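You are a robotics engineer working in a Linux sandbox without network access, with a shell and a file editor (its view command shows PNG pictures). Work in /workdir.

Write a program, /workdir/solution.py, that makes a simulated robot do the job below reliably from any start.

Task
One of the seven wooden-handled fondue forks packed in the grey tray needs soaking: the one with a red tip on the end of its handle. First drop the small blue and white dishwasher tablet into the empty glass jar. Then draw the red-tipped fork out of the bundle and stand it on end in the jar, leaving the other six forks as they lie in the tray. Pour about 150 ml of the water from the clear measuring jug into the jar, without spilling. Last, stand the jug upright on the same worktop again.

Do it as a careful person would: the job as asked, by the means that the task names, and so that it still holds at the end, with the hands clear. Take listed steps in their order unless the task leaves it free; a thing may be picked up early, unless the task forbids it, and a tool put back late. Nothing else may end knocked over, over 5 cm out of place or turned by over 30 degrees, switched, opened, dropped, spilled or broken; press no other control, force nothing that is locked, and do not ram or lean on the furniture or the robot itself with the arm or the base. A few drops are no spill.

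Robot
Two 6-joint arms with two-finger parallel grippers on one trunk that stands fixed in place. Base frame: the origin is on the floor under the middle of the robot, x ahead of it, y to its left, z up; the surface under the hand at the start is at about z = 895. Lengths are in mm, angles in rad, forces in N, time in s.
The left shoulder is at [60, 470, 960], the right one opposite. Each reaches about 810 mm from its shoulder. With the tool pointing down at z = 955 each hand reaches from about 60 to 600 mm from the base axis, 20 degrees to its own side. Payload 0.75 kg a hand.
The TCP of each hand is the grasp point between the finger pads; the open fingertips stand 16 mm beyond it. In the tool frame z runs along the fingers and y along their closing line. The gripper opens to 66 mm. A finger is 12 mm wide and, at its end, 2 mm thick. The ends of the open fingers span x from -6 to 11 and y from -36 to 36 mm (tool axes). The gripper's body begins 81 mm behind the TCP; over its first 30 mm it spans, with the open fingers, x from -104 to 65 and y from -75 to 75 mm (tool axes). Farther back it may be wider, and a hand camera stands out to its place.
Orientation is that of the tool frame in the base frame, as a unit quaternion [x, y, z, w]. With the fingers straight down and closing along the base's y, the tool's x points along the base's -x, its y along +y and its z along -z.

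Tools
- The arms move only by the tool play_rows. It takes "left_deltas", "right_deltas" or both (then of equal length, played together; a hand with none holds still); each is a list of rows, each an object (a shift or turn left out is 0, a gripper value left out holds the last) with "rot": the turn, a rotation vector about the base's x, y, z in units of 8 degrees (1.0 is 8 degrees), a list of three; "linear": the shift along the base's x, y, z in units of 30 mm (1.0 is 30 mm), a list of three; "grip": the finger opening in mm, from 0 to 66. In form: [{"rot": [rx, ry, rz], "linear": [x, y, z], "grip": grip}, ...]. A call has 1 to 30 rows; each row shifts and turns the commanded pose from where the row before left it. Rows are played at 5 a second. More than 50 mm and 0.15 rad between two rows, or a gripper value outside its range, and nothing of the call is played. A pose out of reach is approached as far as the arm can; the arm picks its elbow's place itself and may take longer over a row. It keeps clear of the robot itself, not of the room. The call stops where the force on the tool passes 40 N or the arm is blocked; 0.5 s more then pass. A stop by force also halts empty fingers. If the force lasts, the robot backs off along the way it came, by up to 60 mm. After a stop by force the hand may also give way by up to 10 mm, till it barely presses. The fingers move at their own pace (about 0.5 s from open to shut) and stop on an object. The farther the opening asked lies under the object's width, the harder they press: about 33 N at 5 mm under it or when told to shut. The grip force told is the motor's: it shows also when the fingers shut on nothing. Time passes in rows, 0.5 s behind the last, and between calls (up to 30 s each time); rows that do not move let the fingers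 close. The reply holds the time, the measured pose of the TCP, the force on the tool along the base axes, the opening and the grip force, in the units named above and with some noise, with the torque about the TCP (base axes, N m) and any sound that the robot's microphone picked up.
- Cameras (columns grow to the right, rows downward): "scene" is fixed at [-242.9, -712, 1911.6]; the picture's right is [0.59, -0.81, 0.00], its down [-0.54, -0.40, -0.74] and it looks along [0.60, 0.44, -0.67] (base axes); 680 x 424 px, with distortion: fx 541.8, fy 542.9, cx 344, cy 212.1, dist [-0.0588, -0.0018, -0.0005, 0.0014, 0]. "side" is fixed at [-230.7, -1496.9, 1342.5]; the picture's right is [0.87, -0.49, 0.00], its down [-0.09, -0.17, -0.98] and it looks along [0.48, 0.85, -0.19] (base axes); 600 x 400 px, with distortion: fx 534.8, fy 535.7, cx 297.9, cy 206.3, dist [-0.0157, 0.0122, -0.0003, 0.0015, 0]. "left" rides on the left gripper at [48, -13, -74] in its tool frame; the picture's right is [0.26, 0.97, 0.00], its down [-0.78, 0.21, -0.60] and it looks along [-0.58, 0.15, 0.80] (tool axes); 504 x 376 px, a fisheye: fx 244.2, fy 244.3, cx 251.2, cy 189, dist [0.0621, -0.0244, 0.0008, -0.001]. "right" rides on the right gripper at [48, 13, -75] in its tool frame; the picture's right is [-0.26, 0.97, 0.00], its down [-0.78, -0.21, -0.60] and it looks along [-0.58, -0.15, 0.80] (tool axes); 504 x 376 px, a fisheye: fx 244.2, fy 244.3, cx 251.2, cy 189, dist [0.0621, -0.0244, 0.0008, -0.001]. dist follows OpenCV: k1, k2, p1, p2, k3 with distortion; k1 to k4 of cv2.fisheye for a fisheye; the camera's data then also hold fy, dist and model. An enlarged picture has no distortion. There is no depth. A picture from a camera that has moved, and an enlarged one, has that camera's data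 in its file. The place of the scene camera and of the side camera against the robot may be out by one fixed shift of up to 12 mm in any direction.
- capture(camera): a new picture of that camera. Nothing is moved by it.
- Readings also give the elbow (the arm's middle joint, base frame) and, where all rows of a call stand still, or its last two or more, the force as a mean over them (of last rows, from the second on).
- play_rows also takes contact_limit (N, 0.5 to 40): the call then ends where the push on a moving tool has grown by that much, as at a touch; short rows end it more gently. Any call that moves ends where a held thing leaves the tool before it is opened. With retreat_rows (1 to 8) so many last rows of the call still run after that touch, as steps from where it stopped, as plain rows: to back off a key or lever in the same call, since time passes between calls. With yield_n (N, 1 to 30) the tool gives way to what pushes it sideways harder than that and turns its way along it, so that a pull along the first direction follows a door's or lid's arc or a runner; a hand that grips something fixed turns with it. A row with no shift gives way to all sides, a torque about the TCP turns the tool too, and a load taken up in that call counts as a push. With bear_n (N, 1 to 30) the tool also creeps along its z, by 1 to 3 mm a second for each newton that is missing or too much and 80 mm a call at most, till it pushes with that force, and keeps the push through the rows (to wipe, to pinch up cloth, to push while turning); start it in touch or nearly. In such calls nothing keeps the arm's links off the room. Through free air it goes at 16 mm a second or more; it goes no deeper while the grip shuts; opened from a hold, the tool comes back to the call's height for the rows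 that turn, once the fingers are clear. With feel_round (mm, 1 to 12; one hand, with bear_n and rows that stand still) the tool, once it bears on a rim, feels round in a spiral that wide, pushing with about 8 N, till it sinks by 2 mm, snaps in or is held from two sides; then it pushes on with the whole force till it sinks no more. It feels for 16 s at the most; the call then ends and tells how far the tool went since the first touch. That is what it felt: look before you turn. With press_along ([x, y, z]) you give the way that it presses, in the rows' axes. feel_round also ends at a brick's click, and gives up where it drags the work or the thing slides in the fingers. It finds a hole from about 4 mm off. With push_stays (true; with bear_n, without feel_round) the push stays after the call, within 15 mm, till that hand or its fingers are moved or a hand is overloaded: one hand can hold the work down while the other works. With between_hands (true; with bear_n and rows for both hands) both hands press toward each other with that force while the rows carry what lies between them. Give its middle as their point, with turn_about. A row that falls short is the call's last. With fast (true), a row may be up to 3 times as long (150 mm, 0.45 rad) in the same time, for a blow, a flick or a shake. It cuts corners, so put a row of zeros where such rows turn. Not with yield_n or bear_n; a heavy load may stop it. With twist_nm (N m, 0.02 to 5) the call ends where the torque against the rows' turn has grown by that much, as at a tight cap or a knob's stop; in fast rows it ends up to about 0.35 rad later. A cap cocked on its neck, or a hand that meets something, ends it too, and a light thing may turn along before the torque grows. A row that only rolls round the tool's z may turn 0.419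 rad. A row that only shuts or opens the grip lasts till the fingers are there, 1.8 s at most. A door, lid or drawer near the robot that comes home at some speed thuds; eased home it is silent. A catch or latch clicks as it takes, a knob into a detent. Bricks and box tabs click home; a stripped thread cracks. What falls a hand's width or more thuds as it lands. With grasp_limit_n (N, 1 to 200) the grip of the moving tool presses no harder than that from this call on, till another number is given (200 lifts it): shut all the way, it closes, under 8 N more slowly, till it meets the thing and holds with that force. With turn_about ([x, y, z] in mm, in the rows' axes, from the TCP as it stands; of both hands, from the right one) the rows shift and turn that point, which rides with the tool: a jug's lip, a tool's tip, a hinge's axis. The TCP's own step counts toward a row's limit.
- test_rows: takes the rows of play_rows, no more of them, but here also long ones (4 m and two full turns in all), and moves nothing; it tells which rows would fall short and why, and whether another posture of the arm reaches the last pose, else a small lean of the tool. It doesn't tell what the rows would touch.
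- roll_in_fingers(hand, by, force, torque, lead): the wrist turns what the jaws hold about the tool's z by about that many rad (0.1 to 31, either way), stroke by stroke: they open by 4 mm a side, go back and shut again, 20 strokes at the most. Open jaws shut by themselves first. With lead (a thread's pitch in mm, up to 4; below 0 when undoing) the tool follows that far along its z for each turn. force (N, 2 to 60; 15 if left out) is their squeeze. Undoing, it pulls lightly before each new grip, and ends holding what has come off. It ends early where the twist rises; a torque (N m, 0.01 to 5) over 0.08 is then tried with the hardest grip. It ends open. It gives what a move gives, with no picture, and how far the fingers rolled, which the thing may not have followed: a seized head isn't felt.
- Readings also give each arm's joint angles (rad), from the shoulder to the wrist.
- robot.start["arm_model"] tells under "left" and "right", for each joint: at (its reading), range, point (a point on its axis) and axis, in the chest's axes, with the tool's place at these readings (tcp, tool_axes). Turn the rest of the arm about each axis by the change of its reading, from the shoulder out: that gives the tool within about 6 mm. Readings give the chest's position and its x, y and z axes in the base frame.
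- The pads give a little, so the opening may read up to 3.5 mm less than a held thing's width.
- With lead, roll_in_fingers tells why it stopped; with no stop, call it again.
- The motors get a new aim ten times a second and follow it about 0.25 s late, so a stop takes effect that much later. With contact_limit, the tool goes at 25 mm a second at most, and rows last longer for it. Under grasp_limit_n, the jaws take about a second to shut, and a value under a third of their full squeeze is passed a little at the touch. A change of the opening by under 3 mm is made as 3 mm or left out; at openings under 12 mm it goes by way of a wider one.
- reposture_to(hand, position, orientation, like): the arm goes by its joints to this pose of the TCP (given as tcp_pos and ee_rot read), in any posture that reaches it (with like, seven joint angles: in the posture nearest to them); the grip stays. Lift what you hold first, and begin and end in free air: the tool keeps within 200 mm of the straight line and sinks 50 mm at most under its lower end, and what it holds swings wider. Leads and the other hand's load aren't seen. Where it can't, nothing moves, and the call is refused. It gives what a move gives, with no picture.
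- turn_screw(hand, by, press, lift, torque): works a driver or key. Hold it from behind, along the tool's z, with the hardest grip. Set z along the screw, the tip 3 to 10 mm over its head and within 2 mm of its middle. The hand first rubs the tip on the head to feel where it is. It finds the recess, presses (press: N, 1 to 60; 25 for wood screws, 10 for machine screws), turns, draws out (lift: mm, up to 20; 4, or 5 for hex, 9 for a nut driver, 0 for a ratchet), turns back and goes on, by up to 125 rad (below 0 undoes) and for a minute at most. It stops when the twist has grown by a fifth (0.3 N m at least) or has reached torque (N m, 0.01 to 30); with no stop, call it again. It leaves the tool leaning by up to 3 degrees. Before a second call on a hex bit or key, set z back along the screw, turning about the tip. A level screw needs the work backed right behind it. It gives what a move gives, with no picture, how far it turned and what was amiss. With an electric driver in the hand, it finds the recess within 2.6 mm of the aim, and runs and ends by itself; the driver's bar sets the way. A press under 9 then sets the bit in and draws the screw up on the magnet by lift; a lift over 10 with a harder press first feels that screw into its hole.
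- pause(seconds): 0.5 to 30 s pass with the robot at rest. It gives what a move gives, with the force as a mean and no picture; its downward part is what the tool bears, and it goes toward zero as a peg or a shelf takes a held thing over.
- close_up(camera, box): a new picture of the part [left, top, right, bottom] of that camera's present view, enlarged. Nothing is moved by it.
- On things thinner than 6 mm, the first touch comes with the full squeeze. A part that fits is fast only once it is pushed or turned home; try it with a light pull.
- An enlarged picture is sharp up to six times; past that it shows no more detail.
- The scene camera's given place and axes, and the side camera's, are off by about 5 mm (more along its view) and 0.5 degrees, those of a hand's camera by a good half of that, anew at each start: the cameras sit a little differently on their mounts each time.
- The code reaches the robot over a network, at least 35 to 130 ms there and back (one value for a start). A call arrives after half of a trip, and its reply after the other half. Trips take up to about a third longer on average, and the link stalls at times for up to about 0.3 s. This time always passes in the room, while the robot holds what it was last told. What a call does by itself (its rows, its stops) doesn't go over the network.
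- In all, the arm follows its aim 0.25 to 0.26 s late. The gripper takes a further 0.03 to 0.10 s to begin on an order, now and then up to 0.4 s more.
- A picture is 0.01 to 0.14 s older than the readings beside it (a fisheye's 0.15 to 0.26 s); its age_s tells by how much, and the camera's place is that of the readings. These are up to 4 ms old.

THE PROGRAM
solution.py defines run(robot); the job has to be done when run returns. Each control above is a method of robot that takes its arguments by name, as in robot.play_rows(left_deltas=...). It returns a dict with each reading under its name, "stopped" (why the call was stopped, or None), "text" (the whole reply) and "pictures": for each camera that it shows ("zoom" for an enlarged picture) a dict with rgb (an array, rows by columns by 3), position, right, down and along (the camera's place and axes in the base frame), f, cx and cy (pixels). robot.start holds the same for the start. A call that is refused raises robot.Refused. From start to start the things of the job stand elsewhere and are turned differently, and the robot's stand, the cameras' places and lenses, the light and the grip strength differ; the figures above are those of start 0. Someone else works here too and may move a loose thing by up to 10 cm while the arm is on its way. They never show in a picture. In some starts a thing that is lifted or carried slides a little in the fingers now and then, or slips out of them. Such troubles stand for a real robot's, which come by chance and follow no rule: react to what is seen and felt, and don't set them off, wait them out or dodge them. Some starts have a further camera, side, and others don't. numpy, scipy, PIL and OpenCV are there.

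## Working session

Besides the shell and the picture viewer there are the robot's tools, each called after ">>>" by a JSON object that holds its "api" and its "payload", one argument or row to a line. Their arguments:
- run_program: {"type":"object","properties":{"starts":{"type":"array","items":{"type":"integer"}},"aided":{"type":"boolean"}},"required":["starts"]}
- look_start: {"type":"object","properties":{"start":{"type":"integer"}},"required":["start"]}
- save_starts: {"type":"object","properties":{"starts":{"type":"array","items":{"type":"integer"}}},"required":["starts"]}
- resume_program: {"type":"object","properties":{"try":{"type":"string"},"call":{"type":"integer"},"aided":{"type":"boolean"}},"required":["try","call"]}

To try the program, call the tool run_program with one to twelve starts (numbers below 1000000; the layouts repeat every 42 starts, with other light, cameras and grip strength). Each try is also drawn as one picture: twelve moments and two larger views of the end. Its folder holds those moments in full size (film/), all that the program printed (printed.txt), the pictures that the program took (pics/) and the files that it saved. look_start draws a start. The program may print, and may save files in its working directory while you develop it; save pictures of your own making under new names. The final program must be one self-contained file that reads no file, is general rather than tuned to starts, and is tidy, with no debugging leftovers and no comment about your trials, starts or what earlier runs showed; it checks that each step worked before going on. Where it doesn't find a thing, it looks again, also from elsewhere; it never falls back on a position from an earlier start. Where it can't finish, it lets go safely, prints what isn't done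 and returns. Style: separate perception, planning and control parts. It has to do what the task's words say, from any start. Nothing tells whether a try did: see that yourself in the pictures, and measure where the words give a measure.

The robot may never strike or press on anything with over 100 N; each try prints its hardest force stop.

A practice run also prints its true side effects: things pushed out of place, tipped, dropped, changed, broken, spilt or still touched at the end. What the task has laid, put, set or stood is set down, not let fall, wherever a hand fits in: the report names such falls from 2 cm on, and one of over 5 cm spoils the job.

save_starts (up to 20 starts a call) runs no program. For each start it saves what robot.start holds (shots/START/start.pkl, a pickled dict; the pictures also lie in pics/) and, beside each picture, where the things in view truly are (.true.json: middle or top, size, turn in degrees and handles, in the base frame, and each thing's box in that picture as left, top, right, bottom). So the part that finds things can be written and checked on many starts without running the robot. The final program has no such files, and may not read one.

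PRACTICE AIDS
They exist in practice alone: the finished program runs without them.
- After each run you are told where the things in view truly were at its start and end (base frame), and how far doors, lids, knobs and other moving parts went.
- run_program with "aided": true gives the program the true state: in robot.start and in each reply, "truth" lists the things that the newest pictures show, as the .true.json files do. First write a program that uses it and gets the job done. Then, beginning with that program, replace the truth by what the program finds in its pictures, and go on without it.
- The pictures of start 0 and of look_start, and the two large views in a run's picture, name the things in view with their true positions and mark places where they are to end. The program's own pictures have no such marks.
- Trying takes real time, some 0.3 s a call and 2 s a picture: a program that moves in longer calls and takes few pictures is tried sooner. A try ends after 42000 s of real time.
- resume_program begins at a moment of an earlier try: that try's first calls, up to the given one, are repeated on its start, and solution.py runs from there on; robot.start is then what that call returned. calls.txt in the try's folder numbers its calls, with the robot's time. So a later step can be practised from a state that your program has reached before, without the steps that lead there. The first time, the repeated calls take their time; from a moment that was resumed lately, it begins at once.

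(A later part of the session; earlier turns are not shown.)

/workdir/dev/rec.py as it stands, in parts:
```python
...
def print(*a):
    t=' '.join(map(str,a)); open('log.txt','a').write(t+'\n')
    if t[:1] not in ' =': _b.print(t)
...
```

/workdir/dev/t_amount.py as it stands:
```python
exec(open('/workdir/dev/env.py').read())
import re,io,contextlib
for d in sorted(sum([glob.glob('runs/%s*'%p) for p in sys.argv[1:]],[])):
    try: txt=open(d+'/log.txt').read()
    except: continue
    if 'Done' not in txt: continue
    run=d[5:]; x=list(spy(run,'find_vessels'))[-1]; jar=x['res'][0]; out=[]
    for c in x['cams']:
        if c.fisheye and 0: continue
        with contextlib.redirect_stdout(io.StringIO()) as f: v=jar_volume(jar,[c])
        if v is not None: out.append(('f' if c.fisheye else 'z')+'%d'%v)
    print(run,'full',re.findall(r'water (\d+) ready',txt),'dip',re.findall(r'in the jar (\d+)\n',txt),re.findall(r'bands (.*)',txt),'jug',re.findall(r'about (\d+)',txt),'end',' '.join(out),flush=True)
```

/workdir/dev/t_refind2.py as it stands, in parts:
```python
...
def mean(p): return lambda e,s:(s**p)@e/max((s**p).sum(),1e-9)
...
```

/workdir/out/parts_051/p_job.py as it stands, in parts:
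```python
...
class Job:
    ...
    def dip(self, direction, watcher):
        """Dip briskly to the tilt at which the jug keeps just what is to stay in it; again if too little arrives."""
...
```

>>> {"api": "run_program", "payload": {
  "starts": [1218,1221,1222,1223,1224,1226]
}}

```text
start 1218: the program ran to its end; ended at 664 s after 397 calls; force stops 0; side effects: none; picture: runs/051_start1218/film.png
truly, at the start (base frame, mm): dishwasher tablet middle [302.0, 86.0, 902.0], turned 83.0 degrees; empty jar middle [394.0, 157.0, 957.0], turned -179.0 degrees; fondue fork middle [370.0, -170.0, 916.0], turned -90.0 degrees; empty jar top [394.0, 157.0, 901.0], turned -179.0 degrees; measuring jug middle [599.0, -163.0, 965.0], turned -165.0 degrees; right worktop top [480.0, -250.0, 895.0], turned -90.0 degrees; fondue fork middle [349.0, -170.0, 916.0], turned -90.0 degrees; fondue fork middle [391.0, -170.0, 916.0], turned -90.0 degrees; thermometer button middle [366.0, -582.0, 917.0], slid to -0.0 (shut 0.0, open 5.0); probe thermometer middle [402.0, -681.0, 904.0], turned -160.0 degrees; kettle switch middle [603.0, -438.0, 933.0], turned to 0.0 degrees (shut 0.0, open 14.0); fork tray middle [370.0, -173.0, 910.0], turned 0.0 degrees; kettle lid middle [701.0, -385.0, 1110.0], turned to -0.0 degrees (shut 0.0, open 82.0); top utensil drawer middle [495.0, -505.0, 796.0], slid to 0.0 (shut 0.0, open 410.0); fondue fork middle [307.0, -170.0, 916.0], turned -90.0 degrees; fondue fork middle [328.0, -170.0, 916.0], turned -90.0 degrees
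truly, at the end (base frame, mm): dishwasher tablet middle [386.0, 151.0, 908.0], turned 101.0 degrees; empty jar middle [394.0, 157.0, 957.0], turned -179.0 degrees; fondue fork middle [373.0, 168.0, 1012.0], turned -25.0 degrees; empty jar top [394.0, 157.0, 901.0], turned -179.0 degrees; measuring jug middle [631.0, -188.0, 965.0], turned 84.0 degrees; right worktop top [480.0, -250.0, 895.0], turned -90.0 degrees; fondue fork middle [349.0, -170.0, 916.0], turned -90.0 degrees; fondue fork middle [391.0, -170.0, 916.0], turned -90.0 degrees; thermometer button middle [366.0, -582.0, 917.0], slid to -0.0 (shut 0.0, open 5.0); probe thermometer middle [402.0, -681.0, 904.0], turned -160.0 degrees; cooker front left knob middle [280.0, -870.0, 857.0], turned to 180.0 degrees (shut 180.0, open 0.0); cooker back left knob middle [280.0, -974.0, 857.0], turned to 180.0 degrees (shut 180.0, open 0.0)
truly, parts that move: thermometer button slides from 0 (shut) to 5 (open) mm: -0 at the start, -0 to -0 on the way, -0 at the end; kettle switch turns from 0 (shut) to 14 (open) degrees: 0 at the start, 0 to 0 on the way, 0 at the end; kettle lid turns from 0 (shut) to 82 (open) degrees: -0 at the start, -0 to -0 on the way, -0 at the end; top utensil drawer slides from 0 (shut) to 410 (open) mm: 0 at the start, 0 to 0 on the way, 0 at the end; cooker front left knob turns from 180 (shut) to 0 (open) degrees: 180 at the start, 180 to 180 on the way, 180 at the end; cooker back left knob turns from 180 (shut) to 0 (open) degrees: 180 at the start, 180 to 180 on the way, 180 at the end; tap spout turns from -25 (shut) to 55 (open) degrees: 0 at the start, 0 to 0 on the way, 0 at the end; top cutlery drawer slides from 0 (shut) to 410 (open) mm: 0 at the start, 0 to 0 on the way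, 0 at the end
Done: the tablet and the fork are in the jar, with about 142 ml of water.

start 1221: the program ran to its end; ended at 714 s after 428 calls; force stops 0; side effects: none; picture: runs/051_start1221/film.png
truly, at the start (base frame, mm): dishwasher tablet middle [297.0, 117.0, 902.0], turned -129.0 degrees; empty jar middle [477.0, 44.0, 957.0], turned -172.0 degrees; fondue fork middle [320.0, -94.0, 916.0], turned -90.0 degrees; empty jar top [477.0, 44.0, 901.0], turned -172.0 degrees; measuring jug middle [481.0, -117.0, 965.0], turned -81.0 degrees; right worktop top [430.0, -300.0, 895.0], turned -90.0 degrees; fondue fork middle [299.0, -94.0, 916.0], turned -90.0 degrees; fondue fork middle [341.0, -94.0, 916.0], turned -90.0 degrees; thermometer button middle [316.0, -632.0, 917.0], slid to -0.0 (shut 0.0, open 5.0); probe thermometer middle [352.0, -731.0, 904.0], turned -160.0 degrees; kettle switch middle [553.0, -488.0, 933.0], turned to 0.0 degrees (shut 0.0, open 14.0); kettle lid middle [651.0, -435.0, 1110.0], turned to -0.0 degrees (shut 0.0, open 82.0); tap spout middle [605.0, 640.0, 1033.0], turned to 0.0 degrees (shut -25.0, open 55.0); kettle middle [650.0, -463.0, 1009.0], turned -90.0 degrees; top utensil drawer middle [445.0, -555.0, 796.0], slid to 0.0 (shut 0.0, open 410.0); kettle base middle [650.0, -432.0, 906.0], turned -90.0 degrees
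truly, at the end (base frame, mm): dishwasher tablet middle [483.0, 48.0, 908.0], turned -65.0 degrees; empty jar middle [477.0, 44.0, 957.0], turned -172.0 degrees; fondue fork middle [461.0, 63.0, 1008.0], turned -51.0 degrees; empty jar top [477.0, 44.0, 901.0], turned -172.0 degrees; measuring jug middle [510.0, -149.0, 965.0], turned 159.0 degrees; right worktop top [430.0, -300.0, 895.0], turned -90.0 degrees; fondue fork middle [298.0, -93.0, 916.0], turned -90.0 degrees; fondue fork middle [342.0, -94.0, 916.0], turned -90.0 degrees; thermometer button middle [316.0, -632.0, 917.0], slid to -0.0 (shut 0.0, open 5.0); probe thermometer middle [352.0, -731.0, 904.0], turned -160.0 degrees; cooker front left knob middle [230.0, -920.0, 857.0], turned to 180.0 degrees (shut 180.0, open 0.0)
truly, parts that move: thermometer button slides from 0 (shut) to 5 (open) mm: -0 at the start, -0 to -0 on the way, -0 at the end; kettle switch turns from 0 (shut) to 14 (open) degrees: 0 at the start, 0 to 0 on the way, 0 at the end; kettle lid turns from 0 (shut) to 82 (open) degrees: -0 at the start, -0 to -0 on the way, -0 at the end; tap spout turns from -25 (shut) to 55 (open) degrees: 0 at the start, 0 to 0 on the way, 0 at the end; top utensil drawer slides from 0 (shut) to 410 (open) mm: 0 at the start, 0 to 0 on the way, 0 at the end; cooker front left knob turns from 180 (shut) to 0 (open) degrees: 180 at the start, 180 to 180 on the way, 180 at the end; kitchen tap lever turns from 0 (shut) to 32 (open) degrees: -0 at the start, -0 to -0 on the way, -0 at the end; top cutlery drawer slides from 0 (shut) to 410 (open) mm: 0 at the start, 0 to 0 on the way, 0 at the end
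While dropping the tablet into the jar: the tablet has been moved.
Done: the tablet and the fork are in the jar, with about 131 ml of water.

start 1222: the program ran to its end; ended at 675 s after 402 calls; force stops 0; side effects: none; picture: runs/051_start1222/film.png
truly, at the start (base frame, mm): dishwasher tablet middle [314.0, 191.0, 902.0], turned -151.0 degrees; empty jar middle [476.0, 150.0, 957.0], turned -113.0 degrees; fondue fork middle [320.0, 3.0, 916.0], turned -90.0 degrees; empty jar top [476.0, 150.0, 901.0], turned -113.0 degrees; measuring jug middle [501.0, 5.0, 965.0], turned 160.0 degrees; right worktop top [430.0, -300.0, 895.0], turned -90.0 degrees; fondue fork middle [299.0, 3.0, 916.0], turned -90.0 degrees; fondue fork middle [341.0, 3.0, 916.0], turned -90.0 degrees; thermometer button middle [316.0, -632.0, 917.0], slid to -0.0 (shut 0.0, open 5.0); probe thermometer middle [352.0, -731.0, 904.0], turned -160.0 degrees; kettle switch middle [553.0, -488.0, 933.0], turned to 0.0 degrees (shut 0.0, open 14.0); kettle lid middle [651.0, -435.0, 1110.0], turned to -0.0 degrees (shut 0.0, open 82.0); tap spout middle [605.0, 640.0, 1033.0], turned to 0.0 degrees (shut -25.0, open 55.0); kettle middle [650.0, -463.0, 1009.0], turned -90.0 degrees; top utensil drawer middle [445.0, -555.0, 796.0], slid to 0.0 (shut 0.0, open 410.0); kettle base middle [650.0, -432.0, 906.0], turned -90.0 degrees
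truly, at the end (base frame, mm): dishwasher tablet middle [457.0, 155.0, 919.0], turned -102.0 degrees; empty jar middle [476.0, 150.0, 957.0], turned -113.0 degrees; fondue fork middle [479.0, 174.0, 1011.0], turned -92.0 degrees; empty jar top [476.0, 150.0, 901.0], turned -113.0 degrees; measuring jug middle [469.0, -1.0, 965.0], turned 41.0 degrees; right worktop top [430.0, -300.0, 895.0], turned -90.0 degrees; fondue fork middle [299.0, 3.0, 916.0], turned -90.0 degrees; fondue fork middle [341.0, 3.0, 916.0], turned -90.0 degrees; thermometer button middle [316.0, -632.0, 917.0], slid to -0.0 (shut 0.0, open 5.0); probe thermometer middle [352.0, -731.0, 904.0], turned -160.0 degrees; cooker front left knob middle [230.0, -920.0, 857.0], turned to 180.0 degrees (shut 180.0, open 0.0)
truly, parts that move: thermometer button slides from 0 (shut) to 5 (open) mm: -0 at the start, -0 to -0 on the way, -0 at the end; kettle switch turns from 0 (shut) to 14 (open) degrees: 0 at the start, 0 to 0 on the way, 0 at the end; kettle lid turns from 0 (shut) to 82 (open) degrees: -0 at the start, -0 to -0 on the way, -0 at the end; tap spout turns from -25 (shut) to 55 (open) degrees: 0 at the start, 0 to 0 on the way, 0 at the end; top utensil drawer slides from 0 (shut) to 410 (open) mm: 0 at the start, 0 to 0 on the way, 0 at the end; cooker front left knob turns from 180 (shut) to 0 (open) degrees: 180 at the start, 180 to 180 on the way, 180 at the end; kitchen tap lever turns from 0 (shut) to 32 (open) degrees: -0 at the start, -0 to -0 on the way, -0 at the end; top cutlery drawer slides from 0 (shut) to 410 (open) mm: 0 at the start, 0 to 0 on the way, 0 at the end
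Done: the tablet and the fork are in the jar, with about 143 ml of water.

start 1223: the program ran to its end; ended at 556 s after 319 calls; force stops 0; side effects: none; picture: runs/051_start1223/film.png
truly, at the start (base frame, mm): dishwasher tablet middle [302.0, 8.0, 902.0], turned -87.0 degrees; empty jar middle [440.0, -12.0, 957.0], turned -103.0 degrees; fondue fork middle [370.0, -265.0, 916.0], turned -90.0 degrees; empty jar top [440.0, -12.0, 901.0], turned -103.0 degrees; measuring jug middle [593.0, -184.0, 965.0], turned -9.0 degrees; right worktop top [480.0, -250.0, 895.0], turned -90.0 degrees; fondue fork middle [349.0, -265.0, 916.0], turned -90.0 degrees; fondue fork middle [391.0, -265.0, 916.0], turned -90.0 degrees; thermometer button middle [366.0, -582.0, 917.0], slid to -0.0 (shut 0.0, open 5.0); probe thermometer middle [402.0, -681.0, 904.0], turned -160.0 degrees; fork tray middle [370.0, -268.0, 910.0], turned 0.0 degrees; fondue fork middle [307.0, -265.0, 916.0], turned -90.0 degrees; fondue fork middle [328.0, -265.0, 916.0], turned -90.0 degrees; fondue fork middle [412.0, -265.0, 916.0], turned -90.0 degrees; fondue fork middle [433.0, -265.0, 916.0], turned -90.0 degrees; kettle switch middle [603.0, -438.0, 933.0], turned to 0.0 degrees (shut 0.0, open 14.0)
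truly, at the end (base frame, mm): dishwasher tablet middle [443.0, -11.0, 908.0], turned -42.0 degrees; empty jar middle [440.0, -12.0, 957.0], turned -103.0 degrees; fondue fork middle [464.0, -5.0, 1008.0], turned -164.0 degrees; empty jar top [440.0, -12.0, 901.0], turned -103.0 degrees; measuring jug middle [600.0, -183.0, 965.0], turned -10.0 degrees; right worktop top [480.0, -250.0, 895.0], turned -90.0 degrees; fondue fork middle [349.0, -265.0, 916.0], turned -90.0 degrees; fondue fork middle [393.0, -265.0, 916.0], turned -90.0 degrees; thermometer button middle [366.0, -582.0, 917.0], slid to -0.0 (shut 0.0, open 5.0); probe thermometer middle [402.0, -681.0, 904.0], turned -160.0 degrees; cooker front left knob middle [280.0, -870.0, 857.0], turned to 180.0 degrees (shut 180.0, open 0.0); cooker back left knob middle [280.0, -974.0, 857.0], turned to 180.0 degrees (shut 180.0, open 0.0)
truly, parts that move: thermometer button slides from 0 (shut) to 5 (open) mm: -0 at the start, -0 to -0 on the way, -0 at the end; kettle switch turns from 0 (shut) to 14 (open) degrees: 0 at the start, 0 to 0 on the way, 0 at the end; cooker front left knob turns from 180 (shut) to 0 (open) degrees: 180 at the start, 180 to 180 on the way, 180 at the end; cooker back left knob turns from 180 (shut) to 0 (open) degrees: 180 at the start, 180 to 180 on the way, 180 at the end; tap spout turns from -25 (shut) to 55 (open) degrees: 0 at the start, 0 to 0 on the way, 0 at the end; kettle lid turns from 0 (shut) to 82 (open) degrees: -0 at the start, -0 to -0 on the way, -0 at the end; top cutlery drawer slides from 0 (shut) to 410 (open) mm: 0 at the start, 0 to 0 on the way, 0 at the end; compost bucket handle turns from 0 (shut) to 170 (open) degrees: -0 at the start, -0 to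 -0 on the way, -0 at the end
Done: the tablet and the fork are in the jar, with about 147 ml of water.

start 1224: the program ran to its end; ended at 534 s after 331 calls; force stops 0; side effects: none; picture: runs/051_start1224/film.png
truly, at the start (base frame, mm): dishwasher tablet middle [346.0, 57.0, 902.0], turned 30.0 degrees; empty jar middle [451.0, 23.0, 957.0], turned -37.0 degrees; fondue fork middle [320.0, -258.0, 916.0], turned -90.0 degrees; empty jar top [451.0, 23.0, 901.0], turned -37.0 degrees; measuring jug middle [527.0, -181.0, 965.0], turned -88.0 degrees; right worktop top [430.0, -350.0, 895.0], turned -90.0 degrees; fondue fork middle [299.0, -258.0, 916.0], turned -90.0 degrees; fondue fork middle [341.0, -258.0, 916.0], turned -90.0 degrees; thermometer button middle [316.0, -682.0, 917.0], slid to -0.0 (shut 0.0, open 5.0); fork tray middle [320.0, -261.0, 910.0], turned 0.0 degrees; kettle switch middle [553.0, -538.0, 933.0], turned to 0.0 degrees (shut 0.0, open 14.0); tap spout middle [605.0, 590.0, 1033.0], turned to 0.0 degrees (shut -25.0, open 55.0); fondue fork middle [278.0, -258.0, 916.0], turned -90.0 degrees; fondue fork middle [257.0, -258.0, 916.0], turned -90.0 degrees; kettle lid middle [651.0, -485.0, 1110.0], turned to -0.0 degrees (shut 0.0, open 82.0); probe thermometer middle [352.0, -781.0, 904.0], turned -160.0 degrees
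truly, at the end (base frame, mm): dishwasher tablet middle [461.0, 16.0, 908.0], turned 50.0 degrees; empty jar middle [452.0, 26.0, 957.0], turned -39.0 degrees; fondue fork middle [476.0, 34.0, 1008.0], turned -161.0 degrees; empty jar top [452.0, 26.0, 901.0], turned -39.0 degrees; measuring jug middle [522.0, -188.0, 965.0], turned -67.0 degrees; right worktop top [430.0, -350.0, 895.0], turned -90.0 degrees; fondue fork middle [299.0, -258.0, 916.0], turned -90.0 degrees; fondue fork middle [341.0, -258.0, 916.0], turned -90.0 degrees; thermometer button middle [316.0, -682.0, 917.0], slid to -0.0 (shut 0.0, open 5.0); probe thermometer middle [352.0, -781.0, 904.0], turned -160.0 degrees; cooker front left knob middle [230.0, -970.0, 857.0], turned to 180.0 degrees (shut 180.0, open 0.0)
truly, parts that move: thermometer button slides from 0 (shut) to 5 (open) mm: -0 at the start, -0 to -0 on the way, -0 at the end; kettle switch turns from 0 (shut) to 14 (open) degrees: 0 at the start, 0 to 0 on the way, 0 at the end; tap spout turns from -25 (shut) to 55 (open) degrees: 0 at the start, 0 to 0 on the way, 0 at the end; kettle lid turns from 0 (shut) to 82 (open) degrees: -0 at the start, -0 to -0 on the way, -0 at the end; cooker front left knob turns from 180 (shut) to 0 (open) degrees: 180 at the start, 180 to 180 on the way, 180 at the end; kitchen tap lever turns from 0 (shut) to 32 (open) degrees: -0 at the start, -0 to -0 on the way, -0 at the end; top cutlery drawer slides from 0 (shut) to 410 (open) mm: 0 at the start, 0 to 0 on the way, 0 at the end; compost bucket handle turns from 0 (shut) to 170 (open) degrees: -0 at the start, -0 to -0 on the way, -0 at the end
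Done: the tablet and the fork are in the jar, with about 153 ml of water.

start 1226: the program ran to its end; ended at 529 s after 321 calls; force stops 0; side effects: none; picture: runs/051_start1226/film.png
truly, at the start (base frame, mm): dishwasher tablet middle [363.0, 249.0, 902.0], turned 165.0 degrees; empty jar middle [517.0, 230.0, 957.0], turned 3.0 degrees; fondue fork middle [370.0, 79.0, 916.0], turned -90.0 degrees; empty jar top [517.0, 230.0, 901.0], turned 3.0 degrees; measuring jug middle [532.0, 67.0, 965.0], turned 79.0 degrees; right worktop top [480.0, -250.0, 895.0], turned -90.0 degrees; fondue fork middle [349.0, 79.0, 916.0], turned -90.0 degrees; fondue fork middle [391.0, 79.0, 916.0], turned -90.0 degrees; thermometer button middle [366.0, -582.0, 917.0], slid to -0.0 (shut 0.0, open 5.0); probe thermometer middle [402.0, -681.0, 904.0], turned -160.0 degrees; fondue fork middle [307.0, 79.0, 916.0], turned -90.0 degrees; fondue fork middle [328.0, 79.0, 916.0], turned -90.0 degrees; fondue fork middle [412.0, 79.0, 916.0], turned -90.0 degrees; fondue fork middle [433.0, 79.0, 916.0], turned -90.0 degrees; kettle switch middle [603.0, -438.0, 933.0], turned to 0.0 degrees (shut 0.0, open 14.0); fork tray middle [370.0, 76.0, 910.0], turned 0.0 degrees
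truly, at the end (base frame, mm): dishwasher tablet middle [505.0, 240.0, 908.0], turned 12.0 degrees; empty jar middle [514.0, 227.0, 957.0], turned 1.0 degrees; fondue fork middle [535.0, 238.0, 1011.0], turned -149.0 degrees; empty jar top [514.0, 227.0, 901.0], turned 1.0 degrees; measuring jug middle [527.0, 70.0, 965.0], turned 58.0 degrees; right worktop top [480.0, -250.0, 895.0], turned -90.0 degrees; fondue fork middle [347.0, 79.0, 916.0], turned -90.0 degrees; fondue fork middle [390.0, 79.0, 916.0], turned -90.0 degrees; thermometer button middle [366.0, -582.0, 917.0], slid to -0.0 (shut 0.0, open 5.0); probe thermometer middle [402.0, -681.0, 904.0], turned -160.0 degrees; cooker front left knob middle [280.0, -870.0, 857.0], turned to 180.0 degrees (shut 180.0, open 0.0); cooker back left knob middle [280.0, -974.0, 857.0], turned to 180.0 degrees (shut 180.0, open 0.0)
truly, parts that move: thermometer button slides from 0 (shut) to 5 (open) mm: -0 at the start, -0 to -0 on the way, -0 at the end; kettle switch turns from 0 (shut) to 14 (open) degrees: 0 at the start, 0 to 0 on the way, 0 at the end; cooker front left knob turns from 180 (shut) to 0 (open) degrees: 180 at the start, 180 to 180 on the way, 180 at the end; cooker back left knob turns from 180 (shut) to 0 (open) degrees: 180 at the start, 180 to 180 on the way, 180 at the end; kettle lid turns from 0 (shut) to 82 (open) degrees: -0 at the start, -0 to -0 on the way, -0 at the end; top utensil drawer slides from 0 (shut) to 410 (open) mm: 0 at the start, 0 to 0 on the way, 0 at the end; top cutlery drawer slides from 0 (shut) to 410 (open) mm: 0 at the start, 0 to 0 on the way, 0 at the end; compost bucket handle turns from 0 (shut) to 170 (open) degrees: -0 at the start, -0 to -0 on the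 way, -0 at the end
Done: the tablet and the fork are in the jar, with about 145 ml of water.
```

```bash
cd /workdir && export OMP_NUM_THREADS=1 && python3 dev/t_amount.py 051; for s in 1218 1221 1222 1223 1224 1226; do echo "#### $s"; grep "restage\|pour \|While\|held \[\|down \[\|read tilt\|Going" runs/051_start$s/log.txt; done; grep -v "tablet shares\|wood \[\|standing votes\|tablet likeness" runs/051_start1221/log.txt | tail -24
```

```text
051_start1218 full ['211'] dip ['145'] ['[[0.024, 31.5]]'] jug ['142'] end z143 f141 f162 f152 f169
051_start1221 full ['233'] dip ['135'] ['[[0.031, 29.5], [0.02, 29.25]]'] jug ['131'] end z133 z135 z135 z132 f120 f142 f130 f135 f135 f159 f160
051_start1222 full ['194'] dip ['144'] ['[[0.039, 31.25]]'] jug ['143'] end z165 z169 f165 f165
051_start1223 full ['196'] dip ['154'] ['[[0.035, 33.25], [0.016, 33.25]]'] jug ['147'] end z150 f156 f176 f166 f150 f177 f169
051_start1224 full ['199'] dip ['149'] ['[[0.029, 32.25], [0.001, 32.0]]'] jug ['153'] end z169 z165 z166 z166 f150 f151 f145
051_start1226 full ['247'] dip ['144'] ['[[0.028, 31.25], [0.015, 31.0]]'] jug ['145'] end z147 z146 f152 f147 f177 f156
#### 1218
   held [[0.6, 0.3, -3.0], [-3.1, -6.7, -3.1]]
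   held [[-1.3, 0.9, 1.0], [0.8, 0.7, 1.0]]
   down [-0.6 -0.1  3.2] prongs [ 20.3 -10.3  11.9]
   restage right [ -6.  46. 128.] [ 458. -380.] 180
   put down [ 458. -380.] 0.5
   pour right [-88.  -8.  79.] 135 4.6
   read tilt 80.7 of 81.0 lip [ 6.4 -9.6 16.5]
   put down [ 638. -170.] 3.1
#### 1221
While dropping the tablet into the jar: the tablet has been moved.
   held [[1.2, -1.7, -2.0], [-1.6, -0.9, -2.0]]
   held [[-0.0, -0.3, 1.0], [-1.1, -2.3, 1.0]]
   down [ 0.6  0.8 -1. ] prongs [ 17.5 -24.1   8.1]
   restage right [-87.   8.  76.] [ 335. -320.] -160
   put down [ 335. -320.] 0.8
   pour right [-88.  -8.  78.] 120 4.2
   read tilt 78.5 of 79.0 lip [ 1.8 -9.7 16.2]
   put down [ 485. -140.] 0.9
#### 1222
   held [[0.1, -0.7, -1.0], [-0.8, -0.5, -1.0]]
   held [[0.1, 0.3, 1.0], [-1.7, -4.4, 1.0]]
   down [0.1 0.7 0.4] prongs [  1.  -17.5   9.5]
   restage left [ 31.  34. 128.] [359. 252.] 100
   put down [359. 252.] -1.4
   pour left [-86.  -7.  76.] 45 5.8
   read tilt 82.4 of 82.9 lip [-6.1 -7.  21.1]
   put down [479.  12.] 2.0
#### 1223
   held [[1.9, -2.0, -2.0], [0.5, -4.1, -2.0]]
   held [[0.3, -0.5, -2.0], [1.0, -0.5, -2.0]]
   down [ 1.8 -1.4  0.4] prongs [-28.8   0.    9.7]
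   pour right [-87.   8.  78.] 0 6.0
   read tilt 82.0 of 82.6 lip [-7.7 -1.  19.8]
   put down [ 619. -189.] 1.1
#### 1224
   held [[-0.5, -2.6, -4.0], [0.2, -2.4, -4.0]]
   held [[0.5, -0.5, 1.0], [-0.8, 0.7, 1.0]]
   down [-1.2  0.1  0.8] prongs [-25.7   1.   10. ]
   pour right [-87.   8.  76.] 330 5.6
   read tilt 82.0 of 82.3 lip [-8.6  5.4 20.5]
   put down [ 530. -206.] -0.3
#### 1226
   held [[-1.2, -2.2, -3.0], [-1.4, -1.4, -3.0]]
   held [[-0.2, -0.7, -0.0], [-0.2, 1.5, -0.0]]
   down [-1.   0.6  0.7] prongs [-26.6 -14.7   9.7]
   pour left [-88.  -8.  78.] 30 5.0
   read tilt 77.6 of 77.8 lip [-7.7 -5.4 18.3]
   put down [540.  92.] 1.5
      levels [50.3]
   found [None, [497.0, 14.0], [476.0, 43.0], [341.0, -320.0]] 178 in jar True True water 233
== fill_jar [305]
   pour right [-88.  -8.  78.] 120 4.2
      refind 1.2 [-0.1, -0.5]
      refind 1.16 [-0.1, -0.2]
      opening [11.4, 11.4, 11.4]
      held 1.1 1 [ -8 -11  -3   1   3  -1] tilt 8.2
      refind 1.36 [0.4, 0.1]
      held 1.16 1 [ 2 -7 -1 -2  0 -3] tilt 1.5
      held 1.24 1 [-2  1  0  0  0  0] tilt 29.5
      held 1.25 1 [ 0  0  0  0  0 -2] tilt 49.1
      refind 1.35 [0.0, -0.0]
      held 1.21 1 [-1  1 -1  0  1  1] tilt 58.3
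   water 233 ready 57.5 [367]
   read tilt 78.5 of 79.0 lip [ 1.8 -9.7 16.2]
      bands [[0.031, 29.5], [0.02, 29.25]]
   in the jar 135
      held 1.2 1 [ 2  0  0  0 -1  1] tilt 0.8
      held 1.27 1 [ 0 -1  1  0  0  0] tilt 1.2
   put down [ 485. -140.] 0.9
      levels [24.9, 24.9, 23.7, 25.1, 24.0]
   found [None, [497.0, 14.0], [477.0, 43.0], [487.0, -140.0]] 159 in jar True True water 102
Done: the tablet and the fork are in the jar, with about 131 ml of water.
```

```bash
cd /workdir && export OMP_NUM_THREADS=1 && cat > /tmp/am.py <<'E'
import glob,re,numpy as np
np.set_printoptions(suppress=True,precision=2,linewidth=150)
R=[]
for d in sorted(glob.glob('runs/0[345]*')):
    try: t=open(d+'/log.txt').read()
    except: continue
    f=re.findall(r'water (\d+) ready',t); rt=re.findall(r'read tilt ([\d.]+) of ([\d.]+)',t); dip=re.findall(r'in the jar (\w+)\n',t); j=re.findall(r'about (\d+)',t)
    if not(f and rt and j) or d[5:8]<'039': continue
    if len(rt)>1: print('top-up',d,f,rt,dip,j); continue
    if dip and dip[0]!='None': R.append((float(f[0]),float(rt[0][0])-float(rt[0][1]),float(dip[0]),float(j[0])))
R=np.array(R); print(len(R),'mean',R.mean(0),'sd',R.std(0)); print(np.corrcoef(R.T)); m=R[:,2:].mean(1); print(np.sort(m)); print(np.sort(R[:,2]-R[:,3]))
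E
python3 /tmp/am.py
```

```text
top-up runs/039_start1152 ['227'] [('78.3', '78.8'), ('80.0', '80.1')] ['135', '155'] ['172']
41 mean [217.98  -0.26 149.56 146.44] sd [15.72  0.25  8.14  7.62]
[[1.   0.18 0.02 0.14]
 [0.18 1.   0.27 0.26]
 [0.02 0.27 1.   0.51]
 [0.14 0.26 0.51 1.  ]]
[133.  138.  141.  141.5 141.5 141.5 143.  143.5 143.5 143.5 143.5 144.  144.  144.5 144.5 144.5 145.  145.  145.5 145.5 146.  146.5 147.  147.
 147.5 147.5 149.5 149.5 150.  150.5 151.  151.  153.  155.  156.5 157.  157.5 159.  163.  163.  165. ]
[-11.  -8.  -8.  -8.  -7.  -4.  -4.  -2.  -1.  -1.  -1.  -1.   0.   1.   1.   1.   1.   2.   3.   3.   3.   3.   4.   4.   4.   4.   4.   5.   5.
   6.   6.   6.   7.   8.   8.   8.   9.  10.  10.  27.  31.]
```

```bash
cd /workdir && cat dev/final.sh && cat dev/build.sh && wc -l parts/* && diff -rq parts out/parts_051
```

```text
#!/bin/bash
cd /workdir; cat parts/*.py | grep -v '#DBG' > ${1:-solution.py}; python3 -m py_compile ${1:-solution.py} && wc -l ${1:-solution.py}
#!/bin/bash
cd /workdir; cat parts/*.py "$@" > solution.py; python3 -m py_compile solution.py && wc -l solution.py
   274 parts/a_geometry.py
    83 parts/b_outline.py
   212 parts/c_worktop.py
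   454 parts/d_things.py
    65 parts/e_water.py
   189 parts/f_space.py
   402 parts/g_plans.py
    57 parts/h_posts.py
   184 parts/m_arm.py
   125 parts/n_eyes.py
   494 parts/p_job.py
  2539 total
```

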